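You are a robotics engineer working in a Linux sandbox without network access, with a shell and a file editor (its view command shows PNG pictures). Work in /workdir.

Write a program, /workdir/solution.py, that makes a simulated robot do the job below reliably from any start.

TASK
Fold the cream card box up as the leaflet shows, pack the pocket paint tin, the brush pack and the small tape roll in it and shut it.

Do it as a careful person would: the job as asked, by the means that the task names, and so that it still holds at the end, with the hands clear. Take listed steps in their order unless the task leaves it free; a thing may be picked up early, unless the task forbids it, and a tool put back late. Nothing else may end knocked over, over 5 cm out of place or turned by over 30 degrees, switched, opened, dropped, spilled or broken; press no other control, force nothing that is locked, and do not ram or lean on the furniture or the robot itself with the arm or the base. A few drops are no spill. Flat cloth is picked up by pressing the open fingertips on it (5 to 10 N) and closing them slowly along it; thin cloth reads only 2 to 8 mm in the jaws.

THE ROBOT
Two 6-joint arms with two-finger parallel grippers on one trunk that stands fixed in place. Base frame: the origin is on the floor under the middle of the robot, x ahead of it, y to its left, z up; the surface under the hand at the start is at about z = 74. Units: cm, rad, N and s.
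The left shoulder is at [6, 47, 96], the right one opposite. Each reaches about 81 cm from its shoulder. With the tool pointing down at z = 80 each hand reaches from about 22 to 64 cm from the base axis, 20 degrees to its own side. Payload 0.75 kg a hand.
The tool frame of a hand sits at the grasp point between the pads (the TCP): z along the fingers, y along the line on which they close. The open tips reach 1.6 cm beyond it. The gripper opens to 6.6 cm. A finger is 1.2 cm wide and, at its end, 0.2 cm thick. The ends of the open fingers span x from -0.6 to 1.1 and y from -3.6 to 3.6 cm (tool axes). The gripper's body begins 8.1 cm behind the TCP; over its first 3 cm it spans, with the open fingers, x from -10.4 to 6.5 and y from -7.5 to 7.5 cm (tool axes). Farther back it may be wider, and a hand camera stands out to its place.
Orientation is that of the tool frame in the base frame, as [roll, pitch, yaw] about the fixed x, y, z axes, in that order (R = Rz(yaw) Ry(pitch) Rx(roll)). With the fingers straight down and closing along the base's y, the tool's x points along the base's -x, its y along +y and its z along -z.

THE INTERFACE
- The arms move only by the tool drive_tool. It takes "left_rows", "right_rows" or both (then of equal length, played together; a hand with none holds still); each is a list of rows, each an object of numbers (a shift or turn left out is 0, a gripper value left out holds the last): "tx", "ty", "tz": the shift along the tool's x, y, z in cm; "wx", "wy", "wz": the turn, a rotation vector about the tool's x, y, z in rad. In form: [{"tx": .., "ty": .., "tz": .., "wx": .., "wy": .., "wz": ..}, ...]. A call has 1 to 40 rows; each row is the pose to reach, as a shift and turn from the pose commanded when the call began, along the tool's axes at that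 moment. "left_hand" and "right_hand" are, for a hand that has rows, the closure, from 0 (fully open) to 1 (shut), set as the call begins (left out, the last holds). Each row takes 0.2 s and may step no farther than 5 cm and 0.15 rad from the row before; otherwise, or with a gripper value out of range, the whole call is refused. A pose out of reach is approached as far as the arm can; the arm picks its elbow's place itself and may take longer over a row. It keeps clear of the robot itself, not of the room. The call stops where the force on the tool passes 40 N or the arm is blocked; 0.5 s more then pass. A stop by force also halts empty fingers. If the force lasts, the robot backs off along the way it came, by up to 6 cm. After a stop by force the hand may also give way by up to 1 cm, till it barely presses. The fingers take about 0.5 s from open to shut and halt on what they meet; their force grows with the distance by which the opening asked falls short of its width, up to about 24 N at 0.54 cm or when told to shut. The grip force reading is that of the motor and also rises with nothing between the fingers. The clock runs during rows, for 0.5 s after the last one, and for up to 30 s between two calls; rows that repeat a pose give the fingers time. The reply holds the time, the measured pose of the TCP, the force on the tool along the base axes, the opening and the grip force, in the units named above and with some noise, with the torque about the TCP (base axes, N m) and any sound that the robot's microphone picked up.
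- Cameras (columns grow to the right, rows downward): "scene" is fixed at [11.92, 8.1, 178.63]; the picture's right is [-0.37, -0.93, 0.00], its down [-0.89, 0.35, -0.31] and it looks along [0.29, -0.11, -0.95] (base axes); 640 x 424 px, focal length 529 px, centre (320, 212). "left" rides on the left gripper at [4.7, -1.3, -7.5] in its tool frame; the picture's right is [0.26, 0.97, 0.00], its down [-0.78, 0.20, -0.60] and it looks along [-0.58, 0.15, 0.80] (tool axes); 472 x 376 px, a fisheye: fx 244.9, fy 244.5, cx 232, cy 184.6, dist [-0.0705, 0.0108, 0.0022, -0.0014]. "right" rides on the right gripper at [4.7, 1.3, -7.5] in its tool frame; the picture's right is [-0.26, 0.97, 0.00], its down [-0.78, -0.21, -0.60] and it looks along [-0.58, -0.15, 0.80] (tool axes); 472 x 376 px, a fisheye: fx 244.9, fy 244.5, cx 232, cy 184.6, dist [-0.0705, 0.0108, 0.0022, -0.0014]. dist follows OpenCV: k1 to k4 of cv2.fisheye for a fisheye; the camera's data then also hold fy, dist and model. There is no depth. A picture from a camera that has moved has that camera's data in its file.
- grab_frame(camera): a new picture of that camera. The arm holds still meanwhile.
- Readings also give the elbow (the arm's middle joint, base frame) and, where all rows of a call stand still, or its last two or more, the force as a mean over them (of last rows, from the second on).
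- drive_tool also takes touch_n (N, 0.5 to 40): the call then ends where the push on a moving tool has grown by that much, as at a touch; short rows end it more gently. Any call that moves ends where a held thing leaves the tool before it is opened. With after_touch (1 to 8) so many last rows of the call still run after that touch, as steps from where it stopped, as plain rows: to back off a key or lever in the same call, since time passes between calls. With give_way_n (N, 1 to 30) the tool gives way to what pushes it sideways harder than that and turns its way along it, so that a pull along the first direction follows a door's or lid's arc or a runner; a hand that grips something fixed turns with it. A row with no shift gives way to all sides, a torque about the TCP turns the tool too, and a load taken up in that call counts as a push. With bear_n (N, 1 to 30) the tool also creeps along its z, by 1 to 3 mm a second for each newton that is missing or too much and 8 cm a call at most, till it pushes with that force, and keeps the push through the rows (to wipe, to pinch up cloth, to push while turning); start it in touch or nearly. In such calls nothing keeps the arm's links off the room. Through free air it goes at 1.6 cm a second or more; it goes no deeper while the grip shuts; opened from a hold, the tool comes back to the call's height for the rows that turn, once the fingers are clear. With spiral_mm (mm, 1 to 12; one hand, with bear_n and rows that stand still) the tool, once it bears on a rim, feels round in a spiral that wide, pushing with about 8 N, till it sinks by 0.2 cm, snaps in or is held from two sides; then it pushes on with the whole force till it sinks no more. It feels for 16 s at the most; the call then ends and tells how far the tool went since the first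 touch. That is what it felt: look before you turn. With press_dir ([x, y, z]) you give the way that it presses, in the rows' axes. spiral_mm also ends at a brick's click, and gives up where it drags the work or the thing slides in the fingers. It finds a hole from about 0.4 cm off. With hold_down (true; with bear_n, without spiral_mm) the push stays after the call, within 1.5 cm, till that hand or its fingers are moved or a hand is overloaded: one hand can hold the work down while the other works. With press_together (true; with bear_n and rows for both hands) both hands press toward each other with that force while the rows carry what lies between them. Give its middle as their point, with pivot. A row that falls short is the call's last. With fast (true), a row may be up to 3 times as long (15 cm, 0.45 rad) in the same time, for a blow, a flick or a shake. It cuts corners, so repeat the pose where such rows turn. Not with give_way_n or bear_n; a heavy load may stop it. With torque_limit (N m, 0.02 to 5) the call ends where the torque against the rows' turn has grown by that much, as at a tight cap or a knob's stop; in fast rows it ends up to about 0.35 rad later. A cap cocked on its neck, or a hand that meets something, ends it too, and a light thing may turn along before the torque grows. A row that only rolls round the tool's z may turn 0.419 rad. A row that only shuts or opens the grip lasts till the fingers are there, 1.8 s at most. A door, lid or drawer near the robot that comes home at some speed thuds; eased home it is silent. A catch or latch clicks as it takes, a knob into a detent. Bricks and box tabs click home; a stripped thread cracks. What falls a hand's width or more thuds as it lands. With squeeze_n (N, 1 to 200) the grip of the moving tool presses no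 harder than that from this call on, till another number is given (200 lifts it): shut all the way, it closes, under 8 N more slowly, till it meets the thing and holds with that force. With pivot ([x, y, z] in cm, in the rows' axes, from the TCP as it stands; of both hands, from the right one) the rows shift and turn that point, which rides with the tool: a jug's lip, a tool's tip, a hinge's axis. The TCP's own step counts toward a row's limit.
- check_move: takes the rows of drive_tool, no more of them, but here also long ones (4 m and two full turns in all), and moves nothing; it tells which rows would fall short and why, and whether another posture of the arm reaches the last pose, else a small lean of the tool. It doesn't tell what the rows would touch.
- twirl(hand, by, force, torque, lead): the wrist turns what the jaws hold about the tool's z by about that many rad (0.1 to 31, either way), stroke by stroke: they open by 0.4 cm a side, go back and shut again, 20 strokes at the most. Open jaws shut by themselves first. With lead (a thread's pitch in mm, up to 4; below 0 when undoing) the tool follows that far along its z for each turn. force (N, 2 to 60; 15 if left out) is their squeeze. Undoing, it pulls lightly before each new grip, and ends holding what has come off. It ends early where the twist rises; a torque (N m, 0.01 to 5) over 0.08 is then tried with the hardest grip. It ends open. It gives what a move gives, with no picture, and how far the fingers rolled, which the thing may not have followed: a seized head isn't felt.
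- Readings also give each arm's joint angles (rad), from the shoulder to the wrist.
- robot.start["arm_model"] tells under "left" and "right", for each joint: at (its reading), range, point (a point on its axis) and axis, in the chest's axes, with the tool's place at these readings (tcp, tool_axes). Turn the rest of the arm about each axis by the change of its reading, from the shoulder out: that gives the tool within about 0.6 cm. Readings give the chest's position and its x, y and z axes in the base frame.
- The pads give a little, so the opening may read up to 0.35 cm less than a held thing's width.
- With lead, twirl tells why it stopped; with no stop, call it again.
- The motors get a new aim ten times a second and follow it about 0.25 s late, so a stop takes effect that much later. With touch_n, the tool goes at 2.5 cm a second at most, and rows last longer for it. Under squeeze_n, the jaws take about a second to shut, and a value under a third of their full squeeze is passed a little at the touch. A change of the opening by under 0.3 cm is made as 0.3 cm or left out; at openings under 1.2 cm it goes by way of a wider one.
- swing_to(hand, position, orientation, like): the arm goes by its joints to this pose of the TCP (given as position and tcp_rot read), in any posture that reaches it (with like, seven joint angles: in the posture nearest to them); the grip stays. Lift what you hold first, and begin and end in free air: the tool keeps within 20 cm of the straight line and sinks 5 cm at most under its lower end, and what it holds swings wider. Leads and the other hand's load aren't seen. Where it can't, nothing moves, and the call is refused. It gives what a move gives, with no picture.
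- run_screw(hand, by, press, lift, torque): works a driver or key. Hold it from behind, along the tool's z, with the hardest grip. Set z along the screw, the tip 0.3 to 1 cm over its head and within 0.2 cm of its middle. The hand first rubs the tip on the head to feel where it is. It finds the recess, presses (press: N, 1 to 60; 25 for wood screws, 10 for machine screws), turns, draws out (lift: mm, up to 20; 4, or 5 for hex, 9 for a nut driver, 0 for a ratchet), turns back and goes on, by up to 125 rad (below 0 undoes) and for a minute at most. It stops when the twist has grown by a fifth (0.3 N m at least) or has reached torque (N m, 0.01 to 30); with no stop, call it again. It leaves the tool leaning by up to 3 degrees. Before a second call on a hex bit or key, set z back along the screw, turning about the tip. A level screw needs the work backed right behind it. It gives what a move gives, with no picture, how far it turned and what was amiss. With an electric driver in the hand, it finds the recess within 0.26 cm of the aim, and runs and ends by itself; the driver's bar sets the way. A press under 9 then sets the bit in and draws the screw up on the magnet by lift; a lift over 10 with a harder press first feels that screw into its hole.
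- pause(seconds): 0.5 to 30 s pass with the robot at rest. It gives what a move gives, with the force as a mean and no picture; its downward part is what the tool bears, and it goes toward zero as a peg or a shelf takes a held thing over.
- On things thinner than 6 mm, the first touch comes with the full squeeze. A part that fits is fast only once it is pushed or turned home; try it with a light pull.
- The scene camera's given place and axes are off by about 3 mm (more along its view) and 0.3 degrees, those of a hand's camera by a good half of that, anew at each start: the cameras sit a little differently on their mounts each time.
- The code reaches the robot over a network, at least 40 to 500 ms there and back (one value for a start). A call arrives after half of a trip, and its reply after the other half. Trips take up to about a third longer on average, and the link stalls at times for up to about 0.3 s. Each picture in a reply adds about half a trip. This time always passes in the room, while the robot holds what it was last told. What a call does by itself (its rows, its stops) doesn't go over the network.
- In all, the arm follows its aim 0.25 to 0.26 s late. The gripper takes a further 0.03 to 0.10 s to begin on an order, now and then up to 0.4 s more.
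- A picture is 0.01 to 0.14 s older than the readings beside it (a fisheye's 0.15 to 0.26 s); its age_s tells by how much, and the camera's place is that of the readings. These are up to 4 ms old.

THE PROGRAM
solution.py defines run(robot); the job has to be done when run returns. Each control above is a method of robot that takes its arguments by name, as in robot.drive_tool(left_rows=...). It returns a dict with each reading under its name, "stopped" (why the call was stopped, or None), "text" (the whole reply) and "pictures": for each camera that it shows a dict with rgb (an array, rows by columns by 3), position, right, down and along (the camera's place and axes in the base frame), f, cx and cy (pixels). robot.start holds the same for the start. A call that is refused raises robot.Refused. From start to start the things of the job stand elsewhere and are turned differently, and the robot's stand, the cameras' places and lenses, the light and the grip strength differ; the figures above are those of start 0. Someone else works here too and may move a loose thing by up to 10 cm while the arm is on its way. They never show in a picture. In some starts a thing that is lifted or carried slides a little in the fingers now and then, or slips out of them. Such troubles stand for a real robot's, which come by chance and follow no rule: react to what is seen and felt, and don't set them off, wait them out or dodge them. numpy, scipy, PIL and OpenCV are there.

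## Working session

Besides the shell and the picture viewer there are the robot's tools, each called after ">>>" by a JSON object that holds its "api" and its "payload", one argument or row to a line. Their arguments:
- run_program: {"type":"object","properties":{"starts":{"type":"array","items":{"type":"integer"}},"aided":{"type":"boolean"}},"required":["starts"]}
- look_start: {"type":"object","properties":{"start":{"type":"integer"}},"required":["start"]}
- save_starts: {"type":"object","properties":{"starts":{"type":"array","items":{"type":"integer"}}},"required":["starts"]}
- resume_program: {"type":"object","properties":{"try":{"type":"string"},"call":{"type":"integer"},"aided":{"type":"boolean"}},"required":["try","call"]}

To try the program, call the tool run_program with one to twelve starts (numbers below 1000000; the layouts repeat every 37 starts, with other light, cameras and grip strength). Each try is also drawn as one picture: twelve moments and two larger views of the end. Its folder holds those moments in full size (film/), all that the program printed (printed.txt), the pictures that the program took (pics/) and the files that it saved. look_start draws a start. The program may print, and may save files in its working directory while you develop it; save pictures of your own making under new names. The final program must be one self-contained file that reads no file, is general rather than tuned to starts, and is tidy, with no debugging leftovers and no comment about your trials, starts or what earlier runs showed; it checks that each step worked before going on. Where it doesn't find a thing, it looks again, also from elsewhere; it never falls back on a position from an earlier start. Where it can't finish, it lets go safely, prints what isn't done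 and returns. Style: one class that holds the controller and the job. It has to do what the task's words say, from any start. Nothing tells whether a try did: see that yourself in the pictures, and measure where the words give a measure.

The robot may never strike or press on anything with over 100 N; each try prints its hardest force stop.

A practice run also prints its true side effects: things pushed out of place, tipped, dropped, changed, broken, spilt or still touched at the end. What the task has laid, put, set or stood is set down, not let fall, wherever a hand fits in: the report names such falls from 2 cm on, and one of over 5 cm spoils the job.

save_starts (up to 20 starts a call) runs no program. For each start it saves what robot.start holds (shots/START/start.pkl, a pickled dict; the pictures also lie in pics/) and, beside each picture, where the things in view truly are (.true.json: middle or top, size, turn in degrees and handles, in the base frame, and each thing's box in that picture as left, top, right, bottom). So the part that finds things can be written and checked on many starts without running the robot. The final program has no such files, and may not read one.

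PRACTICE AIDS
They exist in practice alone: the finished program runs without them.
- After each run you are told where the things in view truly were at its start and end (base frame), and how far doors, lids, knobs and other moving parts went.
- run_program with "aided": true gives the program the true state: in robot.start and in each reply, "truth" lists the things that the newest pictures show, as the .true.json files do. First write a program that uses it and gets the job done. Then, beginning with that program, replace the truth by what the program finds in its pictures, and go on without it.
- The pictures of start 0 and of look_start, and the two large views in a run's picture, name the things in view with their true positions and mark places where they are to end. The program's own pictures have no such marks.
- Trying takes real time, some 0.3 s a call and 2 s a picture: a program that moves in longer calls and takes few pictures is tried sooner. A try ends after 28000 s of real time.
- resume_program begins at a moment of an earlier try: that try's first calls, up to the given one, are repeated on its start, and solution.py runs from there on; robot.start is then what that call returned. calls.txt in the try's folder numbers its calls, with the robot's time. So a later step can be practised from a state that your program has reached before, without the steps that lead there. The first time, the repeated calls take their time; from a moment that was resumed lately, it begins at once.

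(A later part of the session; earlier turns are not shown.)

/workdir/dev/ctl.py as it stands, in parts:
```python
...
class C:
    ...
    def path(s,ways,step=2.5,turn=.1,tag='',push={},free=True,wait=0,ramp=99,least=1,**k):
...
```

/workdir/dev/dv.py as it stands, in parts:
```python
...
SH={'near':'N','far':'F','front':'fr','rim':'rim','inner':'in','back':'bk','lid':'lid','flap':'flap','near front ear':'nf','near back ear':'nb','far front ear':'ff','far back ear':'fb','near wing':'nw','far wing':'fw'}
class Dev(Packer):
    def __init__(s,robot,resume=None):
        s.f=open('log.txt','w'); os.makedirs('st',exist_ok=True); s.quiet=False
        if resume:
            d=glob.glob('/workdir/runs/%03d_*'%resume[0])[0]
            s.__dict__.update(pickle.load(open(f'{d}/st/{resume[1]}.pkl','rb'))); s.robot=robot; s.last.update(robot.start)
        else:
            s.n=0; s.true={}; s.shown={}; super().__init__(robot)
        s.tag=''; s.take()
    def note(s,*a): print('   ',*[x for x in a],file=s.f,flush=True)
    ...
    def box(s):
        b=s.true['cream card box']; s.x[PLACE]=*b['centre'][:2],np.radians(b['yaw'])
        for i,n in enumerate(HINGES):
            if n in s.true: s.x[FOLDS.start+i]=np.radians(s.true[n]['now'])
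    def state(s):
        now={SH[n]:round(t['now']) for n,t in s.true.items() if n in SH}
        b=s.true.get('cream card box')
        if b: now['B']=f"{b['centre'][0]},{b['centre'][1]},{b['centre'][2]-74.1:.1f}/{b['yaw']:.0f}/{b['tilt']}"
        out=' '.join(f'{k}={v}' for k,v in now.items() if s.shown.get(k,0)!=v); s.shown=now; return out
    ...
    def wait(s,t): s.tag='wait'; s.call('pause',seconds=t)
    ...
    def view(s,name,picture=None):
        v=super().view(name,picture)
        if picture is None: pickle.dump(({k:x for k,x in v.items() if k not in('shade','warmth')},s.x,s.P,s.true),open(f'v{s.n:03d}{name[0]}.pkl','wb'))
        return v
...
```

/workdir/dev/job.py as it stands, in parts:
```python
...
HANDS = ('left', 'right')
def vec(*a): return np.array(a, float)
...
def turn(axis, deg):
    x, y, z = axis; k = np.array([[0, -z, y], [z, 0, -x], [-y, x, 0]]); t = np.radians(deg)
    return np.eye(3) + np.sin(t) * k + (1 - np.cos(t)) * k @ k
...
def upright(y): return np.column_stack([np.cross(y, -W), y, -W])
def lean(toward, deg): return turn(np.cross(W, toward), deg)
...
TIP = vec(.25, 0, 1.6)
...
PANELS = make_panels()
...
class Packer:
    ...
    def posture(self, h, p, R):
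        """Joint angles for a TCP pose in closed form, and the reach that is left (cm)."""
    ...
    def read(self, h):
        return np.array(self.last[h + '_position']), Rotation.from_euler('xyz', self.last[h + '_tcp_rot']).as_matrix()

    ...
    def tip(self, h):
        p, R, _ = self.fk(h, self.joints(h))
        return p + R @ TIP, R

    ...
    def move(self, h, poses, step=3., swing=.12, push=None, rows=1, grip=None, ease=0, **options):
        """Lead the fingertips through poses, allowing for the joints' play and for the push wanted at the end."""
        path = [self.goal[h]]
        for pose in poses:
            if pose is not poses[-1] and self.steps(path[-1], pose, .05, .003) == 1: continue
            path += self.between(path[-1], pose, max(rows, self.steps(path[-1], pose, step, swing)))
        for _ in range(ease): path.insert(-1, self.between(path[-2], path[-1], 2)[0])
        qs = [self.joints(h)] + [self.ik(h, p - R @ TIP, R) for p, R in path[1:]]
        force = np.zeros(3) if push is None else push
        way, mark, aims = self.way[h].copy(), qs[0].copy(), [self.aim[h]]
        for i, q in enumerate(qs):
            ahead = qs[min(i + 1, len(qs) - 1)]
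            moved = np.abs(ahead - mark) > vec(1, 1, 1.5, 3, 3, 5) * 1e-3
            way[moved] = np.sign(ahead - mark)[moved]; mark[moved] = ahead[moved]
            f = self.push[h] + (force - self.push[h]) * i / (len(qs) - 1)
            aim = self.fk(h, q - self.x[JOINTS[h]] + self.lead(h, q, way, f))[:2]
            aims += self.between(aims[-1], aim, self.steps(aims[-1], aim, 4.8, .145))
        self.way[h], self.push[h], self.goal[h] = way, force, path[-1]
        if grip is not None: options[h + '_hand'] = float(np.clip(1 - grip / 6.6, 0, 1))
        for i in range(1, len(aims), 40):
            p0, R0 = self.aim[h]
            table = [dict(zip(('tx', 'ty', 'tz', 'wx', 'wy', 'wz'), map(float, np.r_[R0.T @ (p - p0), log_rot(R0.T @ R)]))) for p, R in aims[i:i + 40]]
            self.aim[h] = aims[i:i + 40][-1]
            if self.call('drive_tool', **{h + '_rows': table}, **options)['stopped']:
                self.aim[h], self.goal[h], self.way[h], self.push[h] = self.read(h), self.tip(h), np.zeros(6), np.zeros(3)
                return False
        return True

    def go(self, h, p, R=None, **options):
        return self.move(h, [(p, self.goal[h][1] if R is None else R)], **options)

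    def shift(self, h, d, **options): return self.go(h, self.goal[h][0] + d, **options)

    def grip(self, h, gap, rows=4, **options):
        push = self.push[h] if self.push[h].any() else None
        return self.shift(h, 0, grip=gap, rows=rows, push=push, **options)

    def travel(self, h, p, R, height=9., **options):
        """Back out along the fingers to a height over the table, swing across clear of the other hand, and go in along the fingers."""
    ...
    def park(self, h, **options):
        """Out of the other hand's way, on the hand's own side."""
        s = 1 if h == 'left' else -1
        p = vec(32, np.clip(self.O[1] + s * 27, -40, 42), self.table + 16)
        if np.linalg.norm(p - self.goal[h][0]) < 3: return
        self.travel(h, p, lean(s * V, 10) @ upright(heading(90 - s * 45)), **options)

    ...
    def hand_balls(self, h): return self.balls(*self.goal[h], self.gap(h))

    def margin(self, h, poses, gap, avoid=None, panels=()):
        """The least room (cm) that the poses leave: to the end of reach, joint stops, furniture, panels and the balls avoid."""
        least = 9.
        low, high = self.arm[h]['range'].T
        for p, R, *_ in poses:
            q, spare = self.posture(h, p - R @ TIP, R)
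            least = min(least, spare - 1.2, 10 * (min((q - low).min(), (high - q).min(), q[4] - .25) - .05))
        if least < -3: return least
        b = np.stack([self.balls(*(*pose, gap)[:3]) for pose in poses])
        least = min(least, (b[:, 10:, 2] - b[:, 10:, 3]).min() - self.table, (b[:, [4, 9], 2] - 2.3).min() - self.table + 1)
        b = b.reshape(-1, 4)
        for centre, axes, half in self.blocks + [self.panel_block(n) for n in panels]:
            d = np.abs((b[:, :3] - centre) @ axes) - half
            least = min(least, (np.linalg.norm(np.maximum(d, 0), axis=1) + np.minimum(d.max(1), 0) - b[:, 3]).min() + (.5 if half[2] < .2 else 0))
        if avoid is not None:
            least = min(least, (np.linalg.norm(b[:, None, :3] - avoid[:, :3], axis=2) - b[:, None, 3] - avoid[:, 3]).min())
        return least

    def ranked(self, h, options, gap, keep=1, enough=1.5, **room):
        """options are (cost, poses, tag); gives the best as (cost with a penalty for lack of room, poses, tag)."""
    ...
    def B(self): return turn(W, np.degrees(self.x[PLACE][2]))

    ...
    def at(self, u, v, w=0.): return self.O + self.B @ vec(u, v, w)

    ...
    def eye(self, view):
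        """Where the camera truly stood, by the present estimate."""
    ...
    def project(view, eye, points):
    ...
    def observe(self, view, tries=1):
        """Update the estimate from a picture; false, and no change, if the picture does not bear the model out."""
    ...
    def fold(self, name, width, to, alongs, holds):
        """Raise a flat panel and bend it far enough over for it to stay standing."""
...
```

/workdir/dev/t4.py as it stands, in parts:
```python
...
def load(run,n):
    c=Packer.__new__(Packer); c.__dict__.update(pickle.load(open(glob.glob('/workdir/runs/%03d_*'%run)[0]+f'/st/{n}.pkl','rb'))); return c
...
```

```bash
cd /workdir; sed -i "s/now={SH\[n\]:round(t\['now'\]) for/now={SH[n]:round(t['now'],s.digits) for/; s/^class Dev(Packer):/class Dev(Packer):\n    digits=None/" dev/dv.py
cat > solution.py <<'E'
import sys,time; sys.path.insert(0,'/workdir/dev')
from dv import *
def run(robot):
    c=Dev(robot,(26,213)); c.box(); c.digits=1; h='right'; o='left'
    p=c.goal[o][0]-.3*W
    c.goal[h]=c.tip(h)[0]-W*.3,c.goal[h][1]
    c.grip(h,0,rows=10,squeeze_n=4)
    for f in (5,10,15,20):
        c.go(o,p,push=-f*W,rows=5)
    c.wait(4)
    v=c.B[:,1]
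    for d in (-.4,.8,-.8,.4):
        c.shift(h,v*d,rows=4)
    c.wait(4)
    c.shift(h,0,push=-12*W,rows=6)
    c.wait(3); c.view(h)
    c.grip(h,3)
    c.go(o,p+3*W,step=.6)
    c.shift(h,7*W)
E
```

```text
(no output)
```

>>> {"api": "resume_program", "payload": {
  "try": "026_start13",
  "call": 213,
  "aided": true
}}

```text
start 13: the program ran to its end; ended at 590 s after 17 calls; force stops 0; side effects: kit box front is still touched; kit box inner is still touched; picture: runs/027_start13/film.png
truly, at the start (base frame, cm): cream card box middle [39.9, 2.0, 74.1], turned 0.0 degrees; pocket paint tin middle [62.4, -29.0, 74.8], turned -166.0 degrees; cream card box inside top [39.9, 2.2, 74.3], turned 0.0 degrees; brush pack middle [41.8, -26.2, 74.8], turned 32.0 degrees; small tape roll middle [28.0, -22.1, 74.9], turned 157.0 degrees; cream card box left side middle [28.8, 2.1, 74.1], turned to 0.0 degrees (shut 90.0, open 0.0); cream card box front wall middle [39.9, -8.6, 74.1], turned to -0.0 degrees (shut 90.0, open 0.0); cream card box back wall middle [39.9, 12.7, 74.1], turned to -0.0 degrees (shut 90.0, open 0.0); cream card box left front ear middle [28.8, -8.7, 74.1], turned to -0.0 degrees (shut 90.0, open 0.0); cream card box left back ear middle [28.8, 12.7, 74.1], turned to 0.0 degrees (shut 90.0, open 0.0); cream card box wall top middle [39.9, -11.4, 74.1], turned to -0.0 degrees (shut 90.0, open 0.0); cream card box right side middle [51.0, 2.0, 74.1], turned to 0.0 degrees (shut 90.0, open 0.0); cream card box inner wall middle [39.9, -14.1, 74.1], turned to 0.0 degrees (shut 90.0, open 0.0); cream card box right front ear middle [51.0, -8.7, 74.1], turned to -0.0 degrees (shut 90.0, open 0.0); cream card box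 right back ear middle [51.0, 12.6, 74.1], turned to 0.0 degrees (shut 90.0, open 0.0); cream card box lid middle [40.0, 22.8, 74.1], turned to 0.0 degrees (shut 90.0, open 0.0)
truly, at the end (base frame, cm): cream card box middle [40.7, 2.3, 80.3], turned 5.0 degrees; pocket paint tin middle [62.4, -29.0, 74.8], turned -166.0 degrees; cream card box inside top [40.7, 2.5, 80.4], turned 5.0 degrees; brush pack middle [41.8, -26.2, 74.8], turned 32.0 degrees; small tape roll middle [28.0, -22.1, 74.9], turned 157.0 degrees; cream card box wall top middle [41.3, -4.4, 87.3], turned to 43.3 degrees (shut 90.0, open 0.0); cream card box inner wall middle [41.1, -2.9, 85.4], turned to 94.8 degrees (shut 90.0, open 0.0); cream card box front wall middle [41.4, -5.1, 84.7], turned to 86.4 degrees (shut 90.0, open 0.0); cream card box left front ear middle [35.5, -5.2, 84.7], turned to 89.2 degrees (shut 90.0, open 0.0); cream card box right side middle [49.4, 3.7, 82.7], turned to 86.9 degrees (shut 90.0, open 0.0); cream card box left side middle [31.9, 2.1, 82.7], turned to 86.9 degrees (shut 90.0, open 0.0); cream card box right back ear middle [45.9, 11.3, 80.9], turned to 85.2 degrees (shut 90.0, open 0.0); cream card box left back ear middle [33.8, 10.5, 80.8], turned to 78.1 degrees (shut 90.0, open 0.0); cream card box back wall middle [39.7, 12.6, 77.9], turned to 2.1 degrees (shut 90.0, open 0.0); box leaflet middle [68.6, 0.2, 87.3], turned -89.0 degrees; cream card box lid middle [38.8, 22.5, 76.1], turned to 2.2 degrees (shut 90.0, open 0.0)
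truly, parts that move: cream card box left side turns from 90 (shut) to 0 (open) degrees: 0 at the start, 0 to 88.2 on the way, 86.9 at the end; cream card box front wall turns from 90 (shut) to 0 (open) degrees: -0 at the start, -0 to 90.5 on the way, 86.4 at the end; cream card box back wall turns from 90 (shut) to 0 (open) degrees: -0 at the start, -0.2 to 2.1 on the way, 2.1 at the end; cream card box left front ear turns from 90 (shut) to 0 (open) degrees: -0 at the start, -0 to 90.1 on the way, 89.2 at the end; cream card box left back ear turns from 90 (shut) to 0 (open) degrees: 0 at the start, 0 to 78.3 on the way, 78.1 at the end; cream card box wall top turns from 90 (shut) to 0 (open) degrees: -0 at the start, -0 to 65.5 on the way, 43.3 at the end; cream card box right side turns from 90 (shut) to 0 (open) degrees: 0 at the start, 0 to 88.2 on the way, 86.9 at the end; cream card box inner wall turns from 90 (shut) to 0 (open) degrees: 0 at the start, 0 to 122.3 on the way, 94.8 at the end
```

```bash
cd /workdir/dev; cat ../runs/027*/log.txt | cut -c1-210
```

```text
#214  r 0.8,-7.6,2.8 e-0.0,-0.0,0.3 F-8,-10,2 g1.4 | N=87.4 fr=90.4 nf=89.9 nb=78.3 rim=44.6 F=87.4 in=122.2 ff=89.7 fb=85.4 nw=0.1 fw=0.1 B=40.3,2.9,0.1/5/0
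#215  l 5.6,-8.9,5.1 e0.1,0.0,0.2 F-12,14,13 g0.0 | N=87.5 bk=-0.2 nf=89.8 rim=44.9 in=122.0
#216  l 5.6,-8.9,5.1 e0.1,0.0,0.2 F6,-5,18 g0.0 | bk=-0.1 nf=89.9 rim=45.4 F=87.5 in=121.6 lid=0.1
#217  l 5.7,-8.9,5.1 e0.1,0.0,0.2 F5,-2,24 g0.0 | nf=89.8 rim=46.3 in=121.1
#218  l 5.6,-8.7,4.9 e0.1,0.2,0.0 F16,-18,25 g0.0 | N=88.1 fr=90.5 bk=0.0 nf=90.1 rim=64.9 F=88.1 in=105.7 lid=-0.0 B=40.3,2.9,0.0/5/0
#219 wait | N=88.2 rim=65.5 F=88.2 in=105.3
#220  r 0.8,-7.6,2.7 e-0.0,0.3,0.2 F-2,-2,1 g1.2 | N=88.0 fr=89.9 nf=89.6 rim=62.8 F=88.0 in=110.0 stopped in row 5 (right hand): the held thing left the tool; the commanded pose is now the measured one
#221  r 1.0,-6.5,3.4 e0.2,0.3,0.7 F-9,-11,1 g1.3 | N=87.8 fr=89.6 bk=0.1 rim=59.0 F=87.8 in=111.7 lid=0.1 B=40.5,4.1,0.6/3/2
#222  r 1.0,-6.9,3.3 e0.2,0.7,0.6 F10,13,-5 g1.2 | fr=89.7 bk=0.9 rim=58.7 in=112.7 lid=0.6 B=40.4,3.6,0.4/4/2
#223  r 1.0,-7.0,3.3 e0.2,0.2,0.6 F-10,-12,2 g1.2 | bk=1.0 rim=58.3 in=112.8 lid=0.4 B=40.5,3.5,0.4/5/1
#224 wait | rim=58.1 B=40.5,3.6,0.4/4/2
#225  r 0.6,-7.3,2.1 e-0.2,-0.1,-0.6 F3,3,6 g1.2 | fr=90.1 bk=-0.0 nf=89.8 nb=78.2 rim=57.7 in=116.3 fb=85.3 lid=0.0 B=40.4,3.3,0.1/3/0
#226 wait | nf=89.7 B=40.4,3.2,0.1/3/0
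#227  pic right | B=40.3,3.2,0.1/3/0
#228  r 0.3,-7.4,2.0 e-0.5,-0.1,-0.8 F-1,-1,-3 g3.0 | N=87.3 fr=88.5 nf=89.5 rim=52.1 F=87.3 in=103.4 B=40.2,2.9,0.1/4/0
#229  l 7.0,-10.0,15.2 e1.4,-1.1,7.3 F10,-12,-2 g0.0 | N=87.0 fr=88.1 nf=89.4 rim=50.9 F=87.0 in=99.6 B=40.2,2.6,0.1/5/0
#230  r 0.8,-6.8,10.9 e-0.0,0.5,1.2 F-0,-1,-5 g2.9 | N=86.9 fr=86.4 bk=2.1 nf=89.2 nb=78.1 rim=43.3 F=86.9 in=94.8 fb=85.2 lid=2.2 B=40.7,2.3,6.2/5/14
```

```bash
cd /workdir; python3 - <<'E'
import re
s=open('dev/job.py').read()
s=s.replace("""                self.aim[h], self.goal[h], self.way[h], self.push[h] = self.read(h), self.tip(h), np.zeros(6), np.zeros(3)
""","""                for k in HANDS: self.aim[k], self.goal[k], self.way[k], self.push[k] = self.read(k), self.tip(k), np.zeros(6), np.zeros(3)
""")
open('dev/job.py','w').write(s)
E
cat > solution.py <<'E'
import sys,time; sys.path.insert(0,'/workdir/dev')
from dv import *
def run(robot):
    c=Dev(robot,(27,219)); c.box(); c.digits=1; h='right'; o='left'
    p=c.goal[o][0]
    c.go(o,p,push=-10*W,rows=3)
    c.go(h,c.at(.6,-7.7,1.),grip=2.,squeeze_n=200,push=-3*W,rows=6)
    c.goal[h]=c.tip(h)[0],c.goal[h][1]
    c.shift(h,0,grip=0,rows=8)
    c.wait(2)
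    c.go(o,p,push=-20*W,rows=6)
    c.wait(2)
    c.grip(h,0,squeeze_n=8,rows=8)
    c.grip(h,0,squeeze_n=2,rows=8)
    c.view(h)
    c.grip(h,3)
    c.go(o,p+3*W,step=.6)
    c.view(h)
E
ls runs/020_start13/*.png | head -20
```

```text
runs/020_start13/film.png
runs/020_start13/p003s.png
runs/020_start13/p007l.png
runs/020_start13/p011l.png
runs/020_start13/p015l.png
runs/020_start13/p019l.png
runs/020_start13/p023l.png
runs/020_start13/p027l.png
runs/020_start13/p031l.png
runs/020_start13/p036r.png
runs/020_start13/p040r.png
runs/020_start13/p044r.png
runs/020_start13/p048r.png
runs/020_start13/p052r.png
runs/020_start13/p056r.png
runs/020_start13/p060r.png
runs/020_start13/p098s.png
runs/020_start13/p127s.png
```

>>> {"api": "resume_program", "payload": {
  "try": "027_start13",
  "call": 219,
  "aided": true
}}

```text
start 13: the program ran to its end; ended at 589 s after 12 calls; force stops 0; side effects: kit box front is still touched; kit box inner is still touched; picture: runs/028_start13/film.png
truly, at the start (base frame, cm): cream card box middle [39.9, 2.0, 74.1], turned 0.0 degrees; pocket paint tin middle [62.4, -29.0, 74.8], turned -166.0 degrees; cream card box inside top [39.9, 2.2, 74.3], turned 0.0 degrees; brush pack middle [41.8, -26.2, 74.8], turned 32.0 degrees; small tape roll middle [28.0, -22.1, 74.9], turned 157.0 degrees; cream card box left side middle [28.8, 2.1, 74.1], turned to 0.0 degrees (shut 90.0, open 0.0); cream card box front wall middle [39.9, -8.6, 74.1], turned to -0.0 degrees (shut 90.0, open 0.0); cream card box back wall middle [39.9, 12.7, 74.1], turned to -0.0 degrees (shut 90.0, open 0.0); cream card box left front ear middle [28.8, -8.7, 74.1], turned to -0.0 degrees (shut 90.0, open 0.0); cream card box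 left back ear middle [28.8, 12.7, 74.1], turned to 0.0 degrees (shut 90.0, open 0.0); cream card box wall top middle [39.9, -11.4, 74.1], turned to -0.0 degrees (shut 90.0, open 0.0); cream card box right side middle [51.0, 2.0, 74.1], turned to 0.0 degrees (shut 90.0, open 0.0); cream card box inner wall middle [39.9, -14.1, 74.1], turned to 0.0 degrees (shut 90.0, open 0.0); cream card box right front ear middle [51.0, -8.7, 74.1], turned to -0.0 degrees (shut 90.0, open 0.0); cream card box right back ear middle [51.0, 12.6, 74.1], turned to 0.0 degrees (shut 90.0, open 0.0); cream card box lid middle [40.0, 22.8, 74.1], turned to 0.0 degrees (shut 90.0, open 0.0)
truly, at the end (base frame, cm): cream card box middle [40.3, 2.3, 74.2], turned 5.0 degrees; pocket paint tin middle [62.4, -29.0, 74.8], turned -166.0 degrees; cream card box inside top [40.3, 2.5, 74.3], turned 5.0 degrees; brush pack middle [41.8, -26.2, 74.8], turned 32.0 degrees; small tape roll middle [28.0, -22.1, 74.9], turned 157.0 degrees; cream card box inner wall middle [40.9, -4.2, 77.4], turned to 99.8 degrees (shut 90.0, open 0.0); cream card box front wall middle [41.0, -5.9, 76.6], turned to 88.3 degrees (shut 90.0, open 0.0); cream card box wall top middle [41.0, -5.7, 79.3], turned to 52.8 degrees (shut 90.0, open 0.0); cream card box right side middle [49.1, 3.1, 76.6], turned to 87.1 degrees (shut 90.0, open 0.0); cream card box left side middle [31.6, 1.6, 76.6], turned to 87.1 degrees (shut 90.0, open 0.0); cream card box right back ear middle [45.7, 10.9, 76.7], turned to 85.3 degrees (shut 90.0, open 0.0); cream card box left back ear middle [33.6, 10.2, 76.7], turned to 78.1 degrees (shut 90.0, open 0.0); cream card box back wall middle [39.4, 12.9, 74.2], turned to 0.1 degrees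 (shut 90.0, open 0.0); box leaflet middle [68.6, 0.2, 87.3], turned -89.0 degrees; cream card box lid middle [38.6, 23.0, 74.1], turned to 0.0 degrees (shut 90.0, open 0.0); cream card box left lid wing middle [28.5, 22.4, 74.2], turned to 0.1 degrees (shut 90.0, open 0.0)
truly, parts that move: cream card box left side turns from 90 (shut) to 0 (open) degrees: 0 at the start, 0 to 88.3 on the way, 87.1 at the end; cream card box front wall turns from 90 (shut) to 0 (open) degrees: -0 at the start, -0 to 90.5 on the way, 88.3 at the end; cream card box back wall turns from 90 (shut) to 0 (open) degrees: -0 at the start, -0.9 to 0.1 on the way, 0.1 at the end; cream card box left front ear turns from 90 (shut) to 0 (open) degrees: -0 at the start, -0 to -0 on the way, -0 at the end; cream card box left back ear turns from 90 (shut) to 0 (open) degrees: 0 at the start, 0 to 78.3 on the way, 78.1 at the end; cream card box wall top turns from 90 (shut) to 0 (open) degrees: -0 at the start, -0 to 68.8 on the way, 52.8 at the end; cream card box right side turns from 90 (shut) to 0 (open) degrees: 0 at the start, 0 to 88.3 on the way, 87.1 at the end; cream card box inner wall turns from 90 (shut) to 0 (open) degrees: 0 at the start, 0 to 122.2 on the way, 99.8 at the end
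```

```bash
cd /workdir/dev; cat ../runs/028*/log.txt | cut -c1-210
```

```text
#220  l 5.6,-8.7,4.9 e0.1,0.2,0.0 F-9,12,17 g0.0 | N=88.1 fr=90.2 rim=65.1 F=88.1 in=105.2 B=40.3,2.9,0.1/5/0
#221  r 0.4,-7.5,1.1 e-0.2,0.2,0.1 F3,4,5 g2.1 | N=87.8 fr=88.9 bk=-0.4 rim=67.0 F=87.8 in=101.0 lid=0.1
#222  r 0.4,-7.7,1.0 e-0.0,-0.2,-0.2 F-4,-5,2 g0.8 | N=88.3 fr=90.0 bk=-0.9 nb=78.2 rim=68.8 F=88.3 in=111.2 lid=-0.6 B=40.5,3.0,0.2/4/1
#223 wait | fr=90.1 bk=-0.5 rim=68.2 in=111.9 lid=-0.2 B=40.5,3.0,0.1/4/0
#224  l 5.5,-8.6,4.9 e0.0,0.3,0.0 F2,-3,16 g0.0 | N=88.2 fr=90.4 bk=0.0 rim=67.1 F=88.2 in=112.9 lid=-0.0 B=40.4,3.2,0.0/4/0
#225 wait | 
#226  r 0.3,-7.5,1.0 e-0.1,-0.1,-0.1 F5,6,-10 g0.9 | rim=66.7 in=113.2 B=40.4,3.2,0.1/4/0
#227  r 0.3,-7.5,1.0 e-0.1,-0.1,-0.1 F8,10,-7 g0.9 | fr=90.5 rim=66.0 in=113.8 B=40.4,3.2,0.0/3/0
#228  pic right | 
#229  r 0.3,-7.4,1.1 e-0.1,0.0,0.0 F3,4,-4 g3.0 | N=88.1 rim=64.4 F=88.1 in=100.7 B=40.4,3.2,0.0/4/0
#230  l 5.8,-8.8,7.7 e0.2,0.1,-0.2 F-1,0,-5 g0.0 | N=87.1 fr=88.3 nb=78.1 rim=52.9 F=87.1 in=99.9 fb=85.3 B=40.3,2.3,0.1/5/0
#231  pic right | rim=52.8 in=99.8
```

```bash
cd /workdir
cat > solution.py <<'E'
import sys,time; sys.path.insert(0,'/workdir/dev')
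from dv import *
def run(robot):
    c=Dev(robot,(28,223)); c.box(); c.digits=1; h='right'; o='left'
    c.shift(o,3*W,step=.6)
    c.wait(2)
    c.shift(h,0,push=-25*W,rows=8); c.wait(2); c.shift(h,0,push=-3*W,rows=3); c.box()
    opts=[]
    for u in (5,6,7):
        for deg in (20,28,35,42):
            for az in (0,20,-20,40,-40,-60):
                for flip in (1,-1):
                    d=turn(W,az)@c.B[:,1]; R=lean(d,deg)@upright(c.B[:,0]*flip)
                    opts.append((abs(az)*.1+abs(deg)*.3,[(c.at(u,-7.4,5.4),R)],(u,deg,az,flip)))
    cost,poses,tag=c.ranked(o,opts,0,avoid=c.hand_balls(h))[0]; c.note(cost,tag)
    p,R=poses[0]
    c.travel(o,p+2.5*W,R,grip=0)
    c.go(o,p+.3*W,step=.5); c.view(o)
    for f in (5,10,15,20,25):
        c.go(o,p-.3*W,push=-f*W,rows=5)
    c.wait(2)
    c.grip(h,0,squeeze_n=8,rows=8)
    c.grip(h,0,squeeze_n=2,rows=8)
    c.view(h)
    c.grip(h,3)
    c.go(o,p+3*W,step=.6)
    c.view(h)
E
```

```text
(no output)
```

>>> {"api": "resume_program", "payload": {
  "try": "028_start13",
  "call": 223,
  "aided": true
}}

```text
start 13: the program ran to its end; ended at 619 s after 20 calls; force stops 0; side effects: kit box front is still touched; kit box inner is still touched; picture: runs/029_start13/film.png
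truly, at the start (base frame, cm): cream card box middle [39.9, 2.0, 74.1], turned 0.0 degrees; pocket paint tin middle [62.4, -29.0, 74.8], turned -166.0 degrees; cream card box inside top [39.9, 2.2, 74.3], turned 0.0 degrees; brush pack middle [41.8, -26.2, 74.8], turned 32.0 degrees; small tape roll middle [28.0, -22.1, 74.9], turned 157.0 degrees; cream card box left side middle [28.8, 2.1, 74.1], turned to 0.0 degrees (shut 90.0, open 0.0); cream card box front wall middle [39.9, -8.6, 74.1], turned to -0.0 degrees (shut 90.0, open 0.0); cream card box back wall middle [39.9, 12.7, 74.1], turned to -0.0 degrees (shut 90.0, open 0.0); cream card box left front ear middle [28.8, -8.7, 74.1], turned to -0.0 degrees (shut 90.0, open 0.0); cream card box left back ear middle [28.8, 12.7, 74.1], turned to 0.0 degrees (shut 90.0, open 0.0); cream card box wall top middle [39.9, -11.4, 74.1], turned to -0.0 degrees (shut 90.0, open 0.0); cream card box right side middle [51.0, 2.0, 74.1], turned to 0.0 degrees (shut 90.0, open 0.0); cream card box inner wall middle [39.9, -14.1, 74.1], turned to 0.0 degrees (shut 90.0, open 0.0); cream card box right front ear middle [51.0, -8.7, 74.1], turned to -0.0 degrees (shut 90.0, open 0.0); cream card box right back ear middle [51.0, 12.6, 74.1], turned to 0.0 degrees (shut 90.0, open 0.0); cream card box lid middle [40.0, 22.8, 74.1], turned to 0.0 degrees (shut 90.0, open 0.0)
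truly, at the end (base frame, cm): cream card box middle [41.2, 2.5, 74.2], turned 1.0 degrees; pocket paint tin middle [62.4, -29.0, 74.8], turned -166.0 degrees; cream card box inside top [41.2, 2.7, 74.3], turned 1.0 degrees; brush pack middle [41.8, -26.2, 74.8], turned 32.0 degrees; small tape roll middle [28.0, -22.1, 74.9], turned 157.0 degrees; cream card box inner wall middle [41.3, -4.0, 77.4], turned to 100.6 degrees (shut 90.0, open 0.0); cream card box front wall middle [41.3, -5.7, 76.7], turned to 88.5 degrees (shut 90.0, open 0.0); cream card box wall top middle [41.3, -5.5, 79.3], turned to 51.2 degrees (shut 90.0, open 0.0); cream card box right front ear middle [47.2, -5.2, 76.8], turned to 89.4 degrees (shut 90.0, open 0.0); cream card box right side middle [50.0, 2.7, 76.6], turned to 86.4 degrees (shut 90.0, open 0.0); cream card box left side middle [32.4, 2.4, 76.6], turned to 86.5 degrees (shut 90.0, open 0.0); cream card box right back ear middle [47.1, 10.7, 76.8], turned to 85.3 degrees (shut 90.0, open 0.0); cream card box left back ear middle [35.0, 10.8, 76.8], turned to 78.1 degrees (shut 90.0, open 0.0); cream card box back wall middle [41.0, 13.1, 74.2], turned to 0.2 degrees (shut 90.0, open 0.0); box leaflet middle [68.6, 0.2, 87.3], turned -89.0 degrees; cream card box lid middle [40.9, 23.2, 74.1], turned to 0.0 degrees (shut 90.0, open 0.0)
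truly, parts that move: cream card box left side turns from 90 (shut) to 0 (open) degrees: 0 at the start, 0 to 88.3 on the way, 86.5 at the end; cream card box front wall turns from 90 (shut) to 0 (open) degrees: -0 at the start, -0 to 90.5 on the way, 88.5 at the end; cream card box back wall turns from 90 (shut) to 0 (open) degrees: -0 at the start, -0.9 to 0.6 on the way, 0.2 at the end; cream card box left front ear turns from 90 (shut) to 0 (open) degrees: -0 at the start, -0 to -0 on the way, -0 at the end; cream card box left back ear turns from 90 (shut) to 0 (open) degrees: 0 at the start, 0 to 78.3 on the way, 78.1 at the end; cream card box wall top turns from 90 (shut) to 0 (open) degrees: -0 at the start, -0 to 68.8 on the way, 51.2 at the end; cream card box right side turns from 90 (shut) to 0 (open) degrees: 0 at the start, 0 to 88.3 on the way, 86.4 at the end; cream card box inner wall turns from 90 (shut) to 0 (open) degrees: 0 at the start, 0 to 113.7 on the way, 100.6 at the end
```

```bash
cd /workdir/dev; cat ../runs/029*/log.txt | cut -c1-210
```

```text
#224  l 5.6,-8.8,7.8 e0.2,0.1,-0.1 F1,-1,-4 g0.0 | N=88.2 fr=90.3 bk=0.0 rim=67.2 F=88.2 in=112.7 lid=-0.0 B=40.3,3.3,0.1/4/0
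#225 wait | fr=90.2 in=112.8 B=40.4,3.3,0.1/4/0
#226  r -0.0,-7.8,1.0 e-0.3,-0.3,-0.2 F10,13,15 g0.8 | fr=90.1 bk=-0.1 rim=66.8 in=113.1 B=40.3,2.9,0.1/3/0
#227 wait | rim=66.9
#228  r 0.1,-7.8,1.0 e-0.2,-0.2,-0.2 F-3,-3,5 g0.8 | fr=90.2 bk=-0.0 B=40.4,3.0,0.1/3/0
    30.44583834413867 (6, 42, -20, 1)
#229  l 6.2,-7.4,7.8 e0.2,0.0,-0.1 F-12,13,2 g0.0 | rim=66.7 in=113.2 B=40.5,3.1,0.0/3/0
#230  l 6.0,-7.4,5.6 e0.0,0.0,-0.1 F2,-1,3 g0.0 | in=113.3
#231  pic left | 
#232  l 6.2,-7.5,5.5 e0.2,-0.1,0.4 F-13,13,13 g0.0 | fr=90.1 bk=-0.3 rim=66.9 in=113.1 B=40.7,3.0,0.1/2/0
#233  l 6.2,-7.3,5.3 e0.2,0.1,0.2 F-4,3,18 g0.0 | fr=90.2 bk=-0.1 rim=66.8 lid=0.1
#234  l 6.3,-7.3,5.2 e0.3,0.1,0.1 F13,-10,23 g0.0 | rim=67.0 in=112.9
#235  l 5.5,-6.3,2.4 e-0.5,1.1,-2.7 F-8,9,19 g0.0 | bk=0.2 rim=67.2 F=88.1 in=112.8 ff=89.8 lid=-0.2 B=40.8,3.0,0.1/2/0
#236  l 5.5,-6.2,2.4 e-0.5,1.2,-2.7 F5,-8,9 g0.0 | rim=67.1 B=40.8,3.0,0.0/2/0
#237 wait | fr=90.3
#238  r 0.6,-7.8,1.0 e0.1,-0.3,-0.1 F11,11,-5 g0.9 | fr=90.1 rim=66.7 in=113.2 ff=89.7 B=40.8,3.0,0.1/2/0
#239  r 0.6,-7.8,1.1 e0.1,-0.2,-0.0 F-1,-4,-5 g0.9 | fr=90.2 bk=0.4 rim=66.2 in=113.6 B=40.8,3.0,0.2/2/1
#240  pic right | bk=0.5 in=113.7 B=40.8,3.1,0.2/2/1
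#241  r 0.5,-7.4,1.2 e-0.1,0.1,0.1 F3,3,-4 g3.0 | N=87.5 fr=89.1 bk=0.6 rim=56.1 F=87.3 in=107.7 ff=89.5 B=40.8,3.1,0.3/2/1
#242  l 6.3,-7.3,8.2 e0.3,0.1,-0.2 F-1,1,-4 g0.0 | N=86.5 fr=88.6 bk=0.1 nb=78.1 rim=51.2 F=86.4 in=100.7 ff=89.4 fb=85.3 lid=0.0 B=41.2,2.5,0.1/1/0
#243  pic right | fr=88.5 bk=0.2 in=100.6
```

```bash
cd /workdir/dev; cat vz.py | head -40; cat > t15.py <<'E'
from dv import *
import sys
c=Dev.__new__(Dev); c.__dict__.update(pickle.load(open('/workdir/runs/020_start13/st/62.pkl','rb'))); c.f=sys.stdout
ims=[]
for f in sorted(glob.glob('/workdir/runs/020_start13/v0[0-6]*[lr].pkl')):
    v,x,P,tr=pickle.load(open(f,'rb'))
    rgb=np.float32(v['rgb'])+4; v['shade']=cv2.GaussianBlur(np.log(rgb.mean(2)),(0,0),.7); v['warmth']=cv2.GaussianBlur(np.log(rgb[...,0]/rgb[...,2]),(0,0),1.)
    x0,P0=c.x.copy(),c.P.copy(); c.f=open('/dev/null','w'); c.observe(v,3)
    e=c.eye(v); d=np.linalg.norm(e[0]-c.at(0,-7.5))
    uu,vv=np.meshgrid(np.arange(-9,9,.02),np.arange(-9,-6,.02))
    X=c.O+np.stack([uu,vv,np.full_like(uu,.3)],-1)@c.B.T
    im=cv2.remap(v['rgb'],np.float32(c.project(v,e,X)),None,cv2.INTER_CUBIC)[:,:,::-1].copy()
    for t in (-8.15,-7.45,-7): cv2.line(im,(440,int((t+9)/.02)),(460,int((t+9)/.02)),(0,0,255),1)
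    cv2.putText(im,f[-8:-4]+' %.0f'%d,(400,20),0,.5,(255,0,0)); ims.append((d,im)); c.x,c.P=x0,P0
cv2.imwrite('a.png',np.vstack([i for d,i in sorted(ims,key=lambda a:a[0])[:6]]))
E
python3 t15.py
```

```text
from job import *
def overlay(c,v,k=1,angles=None):
    im=cv2.resize(np.ascontiguousarray(v['rgb'][:,:,::-1]),None,fx=k,fy=k,interpolation=cv2.INTER_CUBIC)
    panel,pt,px,n,clear=c.outline(v,angles)
    if len(px):
        s=c.contrast(v,px,n,clear,1).max(1)
        for p,cl,x in zip(px,clear,s):
            cv2.circle(im,tuple(np.round((p+.5)*k-.5).astype(int)),1,((0,200,0) if x>.12 else (0,0,255)) if cl else ((255,128,0) if x>.07 else (255,0,255)),-1)
    return im if v['name']=='scene' else im[::-1,::-1].copy()
def sheet(ims,n,path='/workdir/dev/a.png'):
    H=max(i.shape[0] for i in ims); Wd=max(i.shape[1] for i in ims)
    ims=[cv2.copyMakeBorder(i,0,H-i.shape[0],0,Wd-i.shape[1],0) for i in ims]
    while len(ims)%n: ims.append(ims[0]*0)
    cv2.imwrite(path,np.vstack([np.hstack(ims[i:i+n]) for i in range(0,len(ims),n)]))
```

View /workdir/dev/a.png

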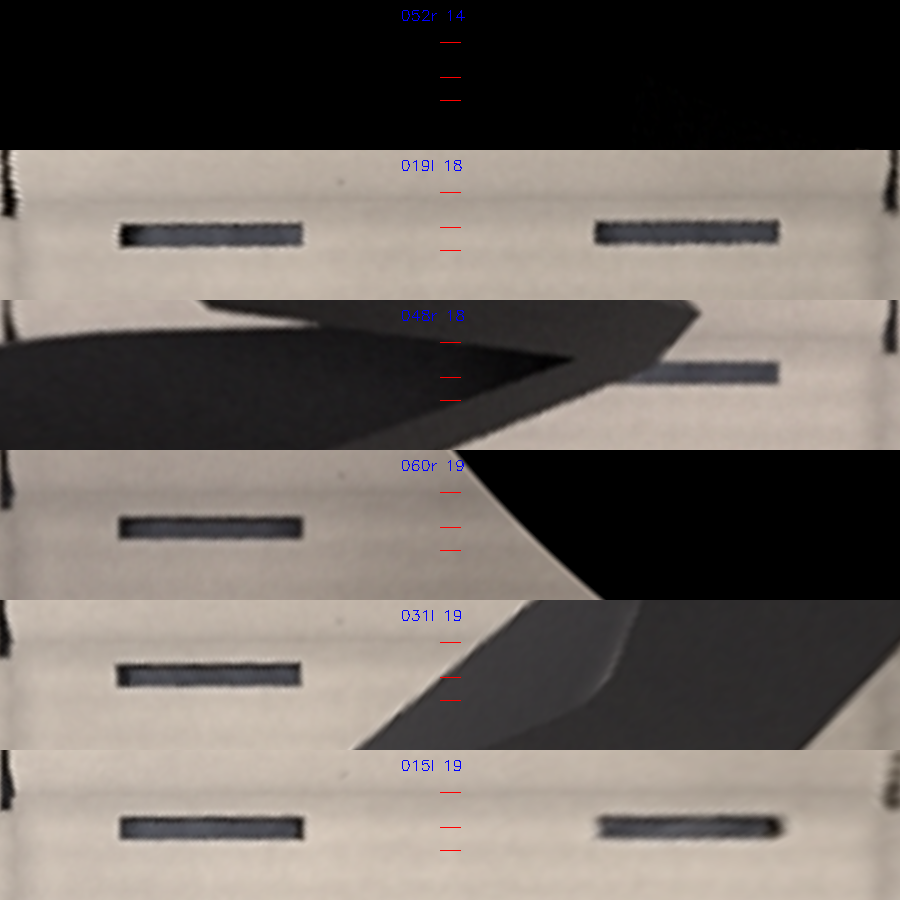

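```bash
cd /workdir; cat > solution.py <<'E'
import sys,time; sys.path.insert(0,'/workdir/dev')
from dv import *
def run(robot):
    c=Dev(robot,(29,231)); c.box(); c.digits=1; h='right'; o='left'
    c.grip(h,0,squeeze_n=3,rows=8); c.box()
    p=c.at(6,-7.65,5.2)
    c.go(o,p+.5*W,step=.2)
    for f in (5,10,15):
        c.go(o,p,push=-f*W,rows=5)
    c.wait(2); c.view(o)
    c.grip(h,1.25,rows=8)
    c.wait(2)
    c.go(o,p,push=-20*W,rows=5)
    c.wait(2)
    c.grip(h,0,squeeze_n=6,rows=8)
    c.grip(h,0,squeeze_n=12,rows=8)
    c.grip(h,0,squeeze_n=200,rows=8)
    c.grip(h,3)
    c.go(o,p+3*W,step=.6)
    c.view(h)
E
```

```text
(no output)
```

>>> {"api": "resume_program", "payload": {
  "try": "029_start13",
  "call": 231,
  "aided": true
}}

```text
start 13: the program ran to its end; ended at 633 s after 17 calls; force stops 0; side effects: none; picture: runs/030_start13/film.png
truly, at the start (base frame, cm): cream card box middle [39.9, 2.0, 74.1], turned 0.0 degrees; pocket paint tin middle [62.4, -29.0, 74.8], turned -166.0 degrees; cream card box inside top [39.9, 2.2, 74.3], turned 0.0 degrees; brush pack middle [41.8, -26.2, 74.8], turned 32.0 degrees; small tape roll middle [28.0, -22.1, 74.9], turned 157.0 degrees; cream card box left side middle [28.8, 2.1, 74.1], turned to 0.0 degrees (shut 90.0, open 0.0); cream card box front wall middle [39.9, -8.6, 74.1], turned to -0.0 degrees (shut 90.0, open 0.0); cream card box back wall middle [39.9, 12.7, 74.1], turned to -0.0 degrees (shut 90.0, open 0.0); cream card box left front ear middle [28.8, -8.7, 74.1], turned to -0.0 degrees (shut 90.0, open 0.0); cream card box left back ear middle [28.8, 12.7, 74.1], turned to 0.0 degrees (shut 90.0, open 0.0); cream card box wall top middle [39.9, -11.4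, 74.1], turned to -0.0 degrees (shut 90.0, open 0.0); cream card box right side middle [51.0, 2.0, 74.1], turned to 0.0 degrees (shut 90.0, open 0.0); cream card box inner wall middle [39.9, -14.1, 74.1], turned to 0.0 degrees (shut 90.0, open 0.0); cream card box right front ear middle [51.0, -8.7, 74.1], turned to -0.0 degrees (shut 90.0, open 0.0); cream card box right back ear middle [51.0, 12.6, 74.1], turned to 0.0 degrees (shut 90.0, open 0.0); cream card box lid middle [40.0, 22.8, 74.1], turned to 0.0 degrees (shut 90.0, open 0.0)
truly, at the end (base frame, cm): cream card box middle [40.8, 3.3, 74.2], turned 1.0 degrees; pocket paint tin middle [62.4, -29.0, 74.8], turned -166.0 degrees; cream card box inside top [40.8, 3.4, 74.3], turned 1.0 degrees; brush pack middle [41.8, -26.2, 74.8], turned 32.0 degrees; small tape roll middle [28.0, -22.1, 74.9], turned 157.0 degrees; cream card box front wall middle [41.0, -4.9, 76.6], turned to 89.4 degrees (shut 90.0, open 0.0); cream card box inner wall middle [41.0, -4.2, 76.6], turned to 86.8 degrees (shut 90.0, open 0.0); cream card box wall top middle [41.0, -4.6, 79.0], turned to 92.3 degrees (shut 90.0, open 0.0); cream card box right front ear middle [46.7, -4.4, 76.6], turned to 89.6 degrees (shut 90.0, open 0.0); cream card box right side middle [49.5, 3.5, 76.6], turned to 89.7 degrees (shut 90.0, open 0.0); cream card box left side middle [32.1, 3.0, 76.6], turned to 89.7 degrees (shut 90.0, open 0.0); cream card box right back ear middle [46.5, 11.4, 76.6], turned to 85.4 degrees (shut 90.0, open 0.0); cream card box left back ear middle [34.6, 11.5, 76.6], turned to 78.2 degrees (shut 90.0, open 0.0); cream card box back wall middle [40.5, 13.9, 74.2], turned to -0.0 degrees (shut 90.0, open 0.0); box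 leaflet middle [68.6, 0.2, 87.3], turned -89.0 degrees; cream card box lid middle [40.3, 24.0, 74.1], turned to 0.0 degrees (shut 90.0, open 0.0)
truly, parts that move: cream card box left side turns from 90 (shut) to 0 (open) degrees: 0 at the start, 0 to 89.7 on the way, 89.7 at the end; cream card box front wall turns from 90 (shut) to 0 (open) degrees: -0 at the start, -0 to 90.5 on the way, 89.4 at the end; cream card box back wall turns from 90 (shut) to 0 (open) degrees: -0 at the start, -0.9 to 0.1 on the way, -0 at the end; cream card box left front ear turns from 90 (shut) to 0 (open) degrees: -0 at the start, -0 to -0 on the way, -0 at the end; cream card box left back ear turns from 90 (shut) to 0 (open) degrees: 0 at the start, 0 to 78.3 on the way, 78.2 at the end; cream card box wall top turns from 90 (shut) to 0 (open) degrees: -0 at the start, -0 to 94.1 on the way, 92.3 at the end; cream card box right side turns from 90 (shut) to 0 (open) degrees: 0 at the start, 0 to 89.7 on the way, 89.7 at the end; cream card box inner wall turns from 90 (shut) to 0 (open) degrees: 0 at the start, 0 to 113.3 on the way, 86.8 at the end
```

```bash
cd /workdir/dev; cat ../runs/030*/log.txt | cut -c1-210
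```

```text
#232  r 0.3,-7.7,1.0 e-0.1,-0.0,-0.1 F1,2,-5 g0.9 | fr=90.1 bk=-0.1 rim=66.6 B=40.7,3.2,0.1/2/0
#233  l 6.1,-7.6,5.6 e0.1,0.1,-0.1 F-14,14,2 g0.0 | bk=-0.2 B=41.0,3.3,0.2/0/1
#234  l 6.4,-7.7,5.8 e0.4,-0.1,0.6 F11,-8,15 g0.0 | bk=-0.9 rim=66.8 in=113.1 lid=-0.3 B=40.9,3.3,0.3/1/1
#235  l 6.2,-7.5,5.5 e0.2,0.2,0.3 F11,-7,20 g0.0 | N=88.4 bk=0.1 rim=71.2 F=88.4 in=108.9 lid=-0.1 B=40.9,3.3,0.1/1/0
#236  l 6.2,-7.5,5.4 e0.2,0.2,0.2 F14,-10,25 g0.0 | N=88.8 fr=89.7 bk=-0.1 rim=80.7 F=88.8 in=99.7 lid=0.1 heard: click, click
#237 wait | fr=89.9 rim=80.9 in=99.5 ff=89.9
#238  pic left | rim=81.0 in=99.4
#239  r 0.2,-7.7,1.0 e-0.2,-0.0,-0.1 F7,10,-4 g1.2 | N=89.0 fr=90.1 rim=85.2 F=89.0 in=95.2 ff=90.1
#240 wait | N=89.2 fr=90.3 rim=89.4 F=89.2 in=91.1
#241  l 6.2,-7.2,5.1 e0.2,0.4,-0.1 F6,-2,27 g0.0 | N=89.3 fr=90.0 bk=-0.0 rim=90.7 F=89.3 in=89.9 ff=89.7
#242 wait | N=89.5 fr=90.2 rim=92.6 F=89.5 in=87.9 ff=89.8
#243  r 0.1,-7.7,1.1 e-0.3,0.0,-0.0 F-6,-7,5 g0.8 | N=89.6 fr=90.3 rim=93.3 F=89.6 in=87.3 B=40.8,3.3,0.1/1/0
#244  r 0.1,-7.7,1.1 e-0.3,0.0,-0.0 F-6,-5,5 g0.8 | rim=93.5 in=87.1
#245  r 0.1,-7.7,1.1 e-0.3,0.0,-0.0 F-4,-3,6 g0.8 | N=89.7 F=89.7
#246  r 0.0,-7.8,0.9 e-0.3,-0.1,-0.2 F-3,-4,2 g3.0 | rim=94.1 in=86.5
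#247  l 6.2,-7.5,8.2 e0.2,0.1,0.0 F-1,1,-5 g0.0 | fr=89.4 rim=92.3 in=86.8 ff=89.6 lid=0.0
#248  pic right | 
```

```bash
cd /workdir
python3 - <<'E'
s=open('dev/job.py').read()
s=s.replace("""        for p, R, *_ in poses:
            q, spare = self.posture(h, p - R @ TIP, R)
            least = min(least, spare - 1.2, 10 * (min((q - low).min(), (high - q).min(), q[4] - .25) - .05))
""","""        before = None
        for p, R, *_ in poses:
            q, spare = self.posture(h, p - R @ TIP, R)
            least = min(least, spare - 1.2, 10 * (min((q - low).min(), (high - q).min(), q[4] - .25) - .05))
            if before is not None and np.abs(q - before).max() > 2.5: return -9.
            before = q
""")
s+='''
    def pinch_wall(self, h, u=0., squeeze=200):
        p = self.at(u, -7.8, 1.5)
        options = [(abs(side), [(p, lean(-self.B[:, 0], side) @ upright(self.B[:, 1] * flip))], None) for flip in (1, -1) for side in (0, 10, 20, 30)]
        (p, R), = self.ranked(h, options, 3)[0][1]
        self.travel(h, p - 6 * R[:, 2], R, grip=3.3)
        self.go(h, p, step=1.5, ease=2)
        self.grip(h, 0, rows=6, squeeze_n=squeeze)

    def fold_wing(self, name, to=158):
        s = PANELS[name][2][0]
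        self.fold(name, 4.13, to, (20, 22.3, 24.5), lambda v: [(abs(w - v) * 2 + c, -s * u, w) for w in (15, 17.5, 20, 22, 24) for c, u in ((0, 3), (0, 5), (1, 0))])

    def fold_flap(self, to=172):
        self.fold('flap', 4.18, to, (-3, 0, 3), lambda u: [(c, u, v) for c, v in ((0, 15), (0, 18), (3, 11))])
'''
open('dev/job.py','w').write(s)
E
cat > solution.py <<'E'
import sys,time; sys.path.insert(0,'/workdir/dev')
from dv import *
def run(robot):
    c=Dev(robot,(30,248)); c.box(); h='right'; o='left'
    c.shift(h,7*W); c.park(o)
    c.pinch_wall(h); c.shift(h,vec(-1,-12,0),step=1.5,ease=2); c.grip(h,3.3); c.shift(h,7*W); c.box()
    c.fold_wing('near wing'); c.box()
    c.fold_wing('far wing'); c.box()
    c.fold_flap(); c.park(h); c.wait(3); c.view('scene')
E
```

```text
(no output)
```

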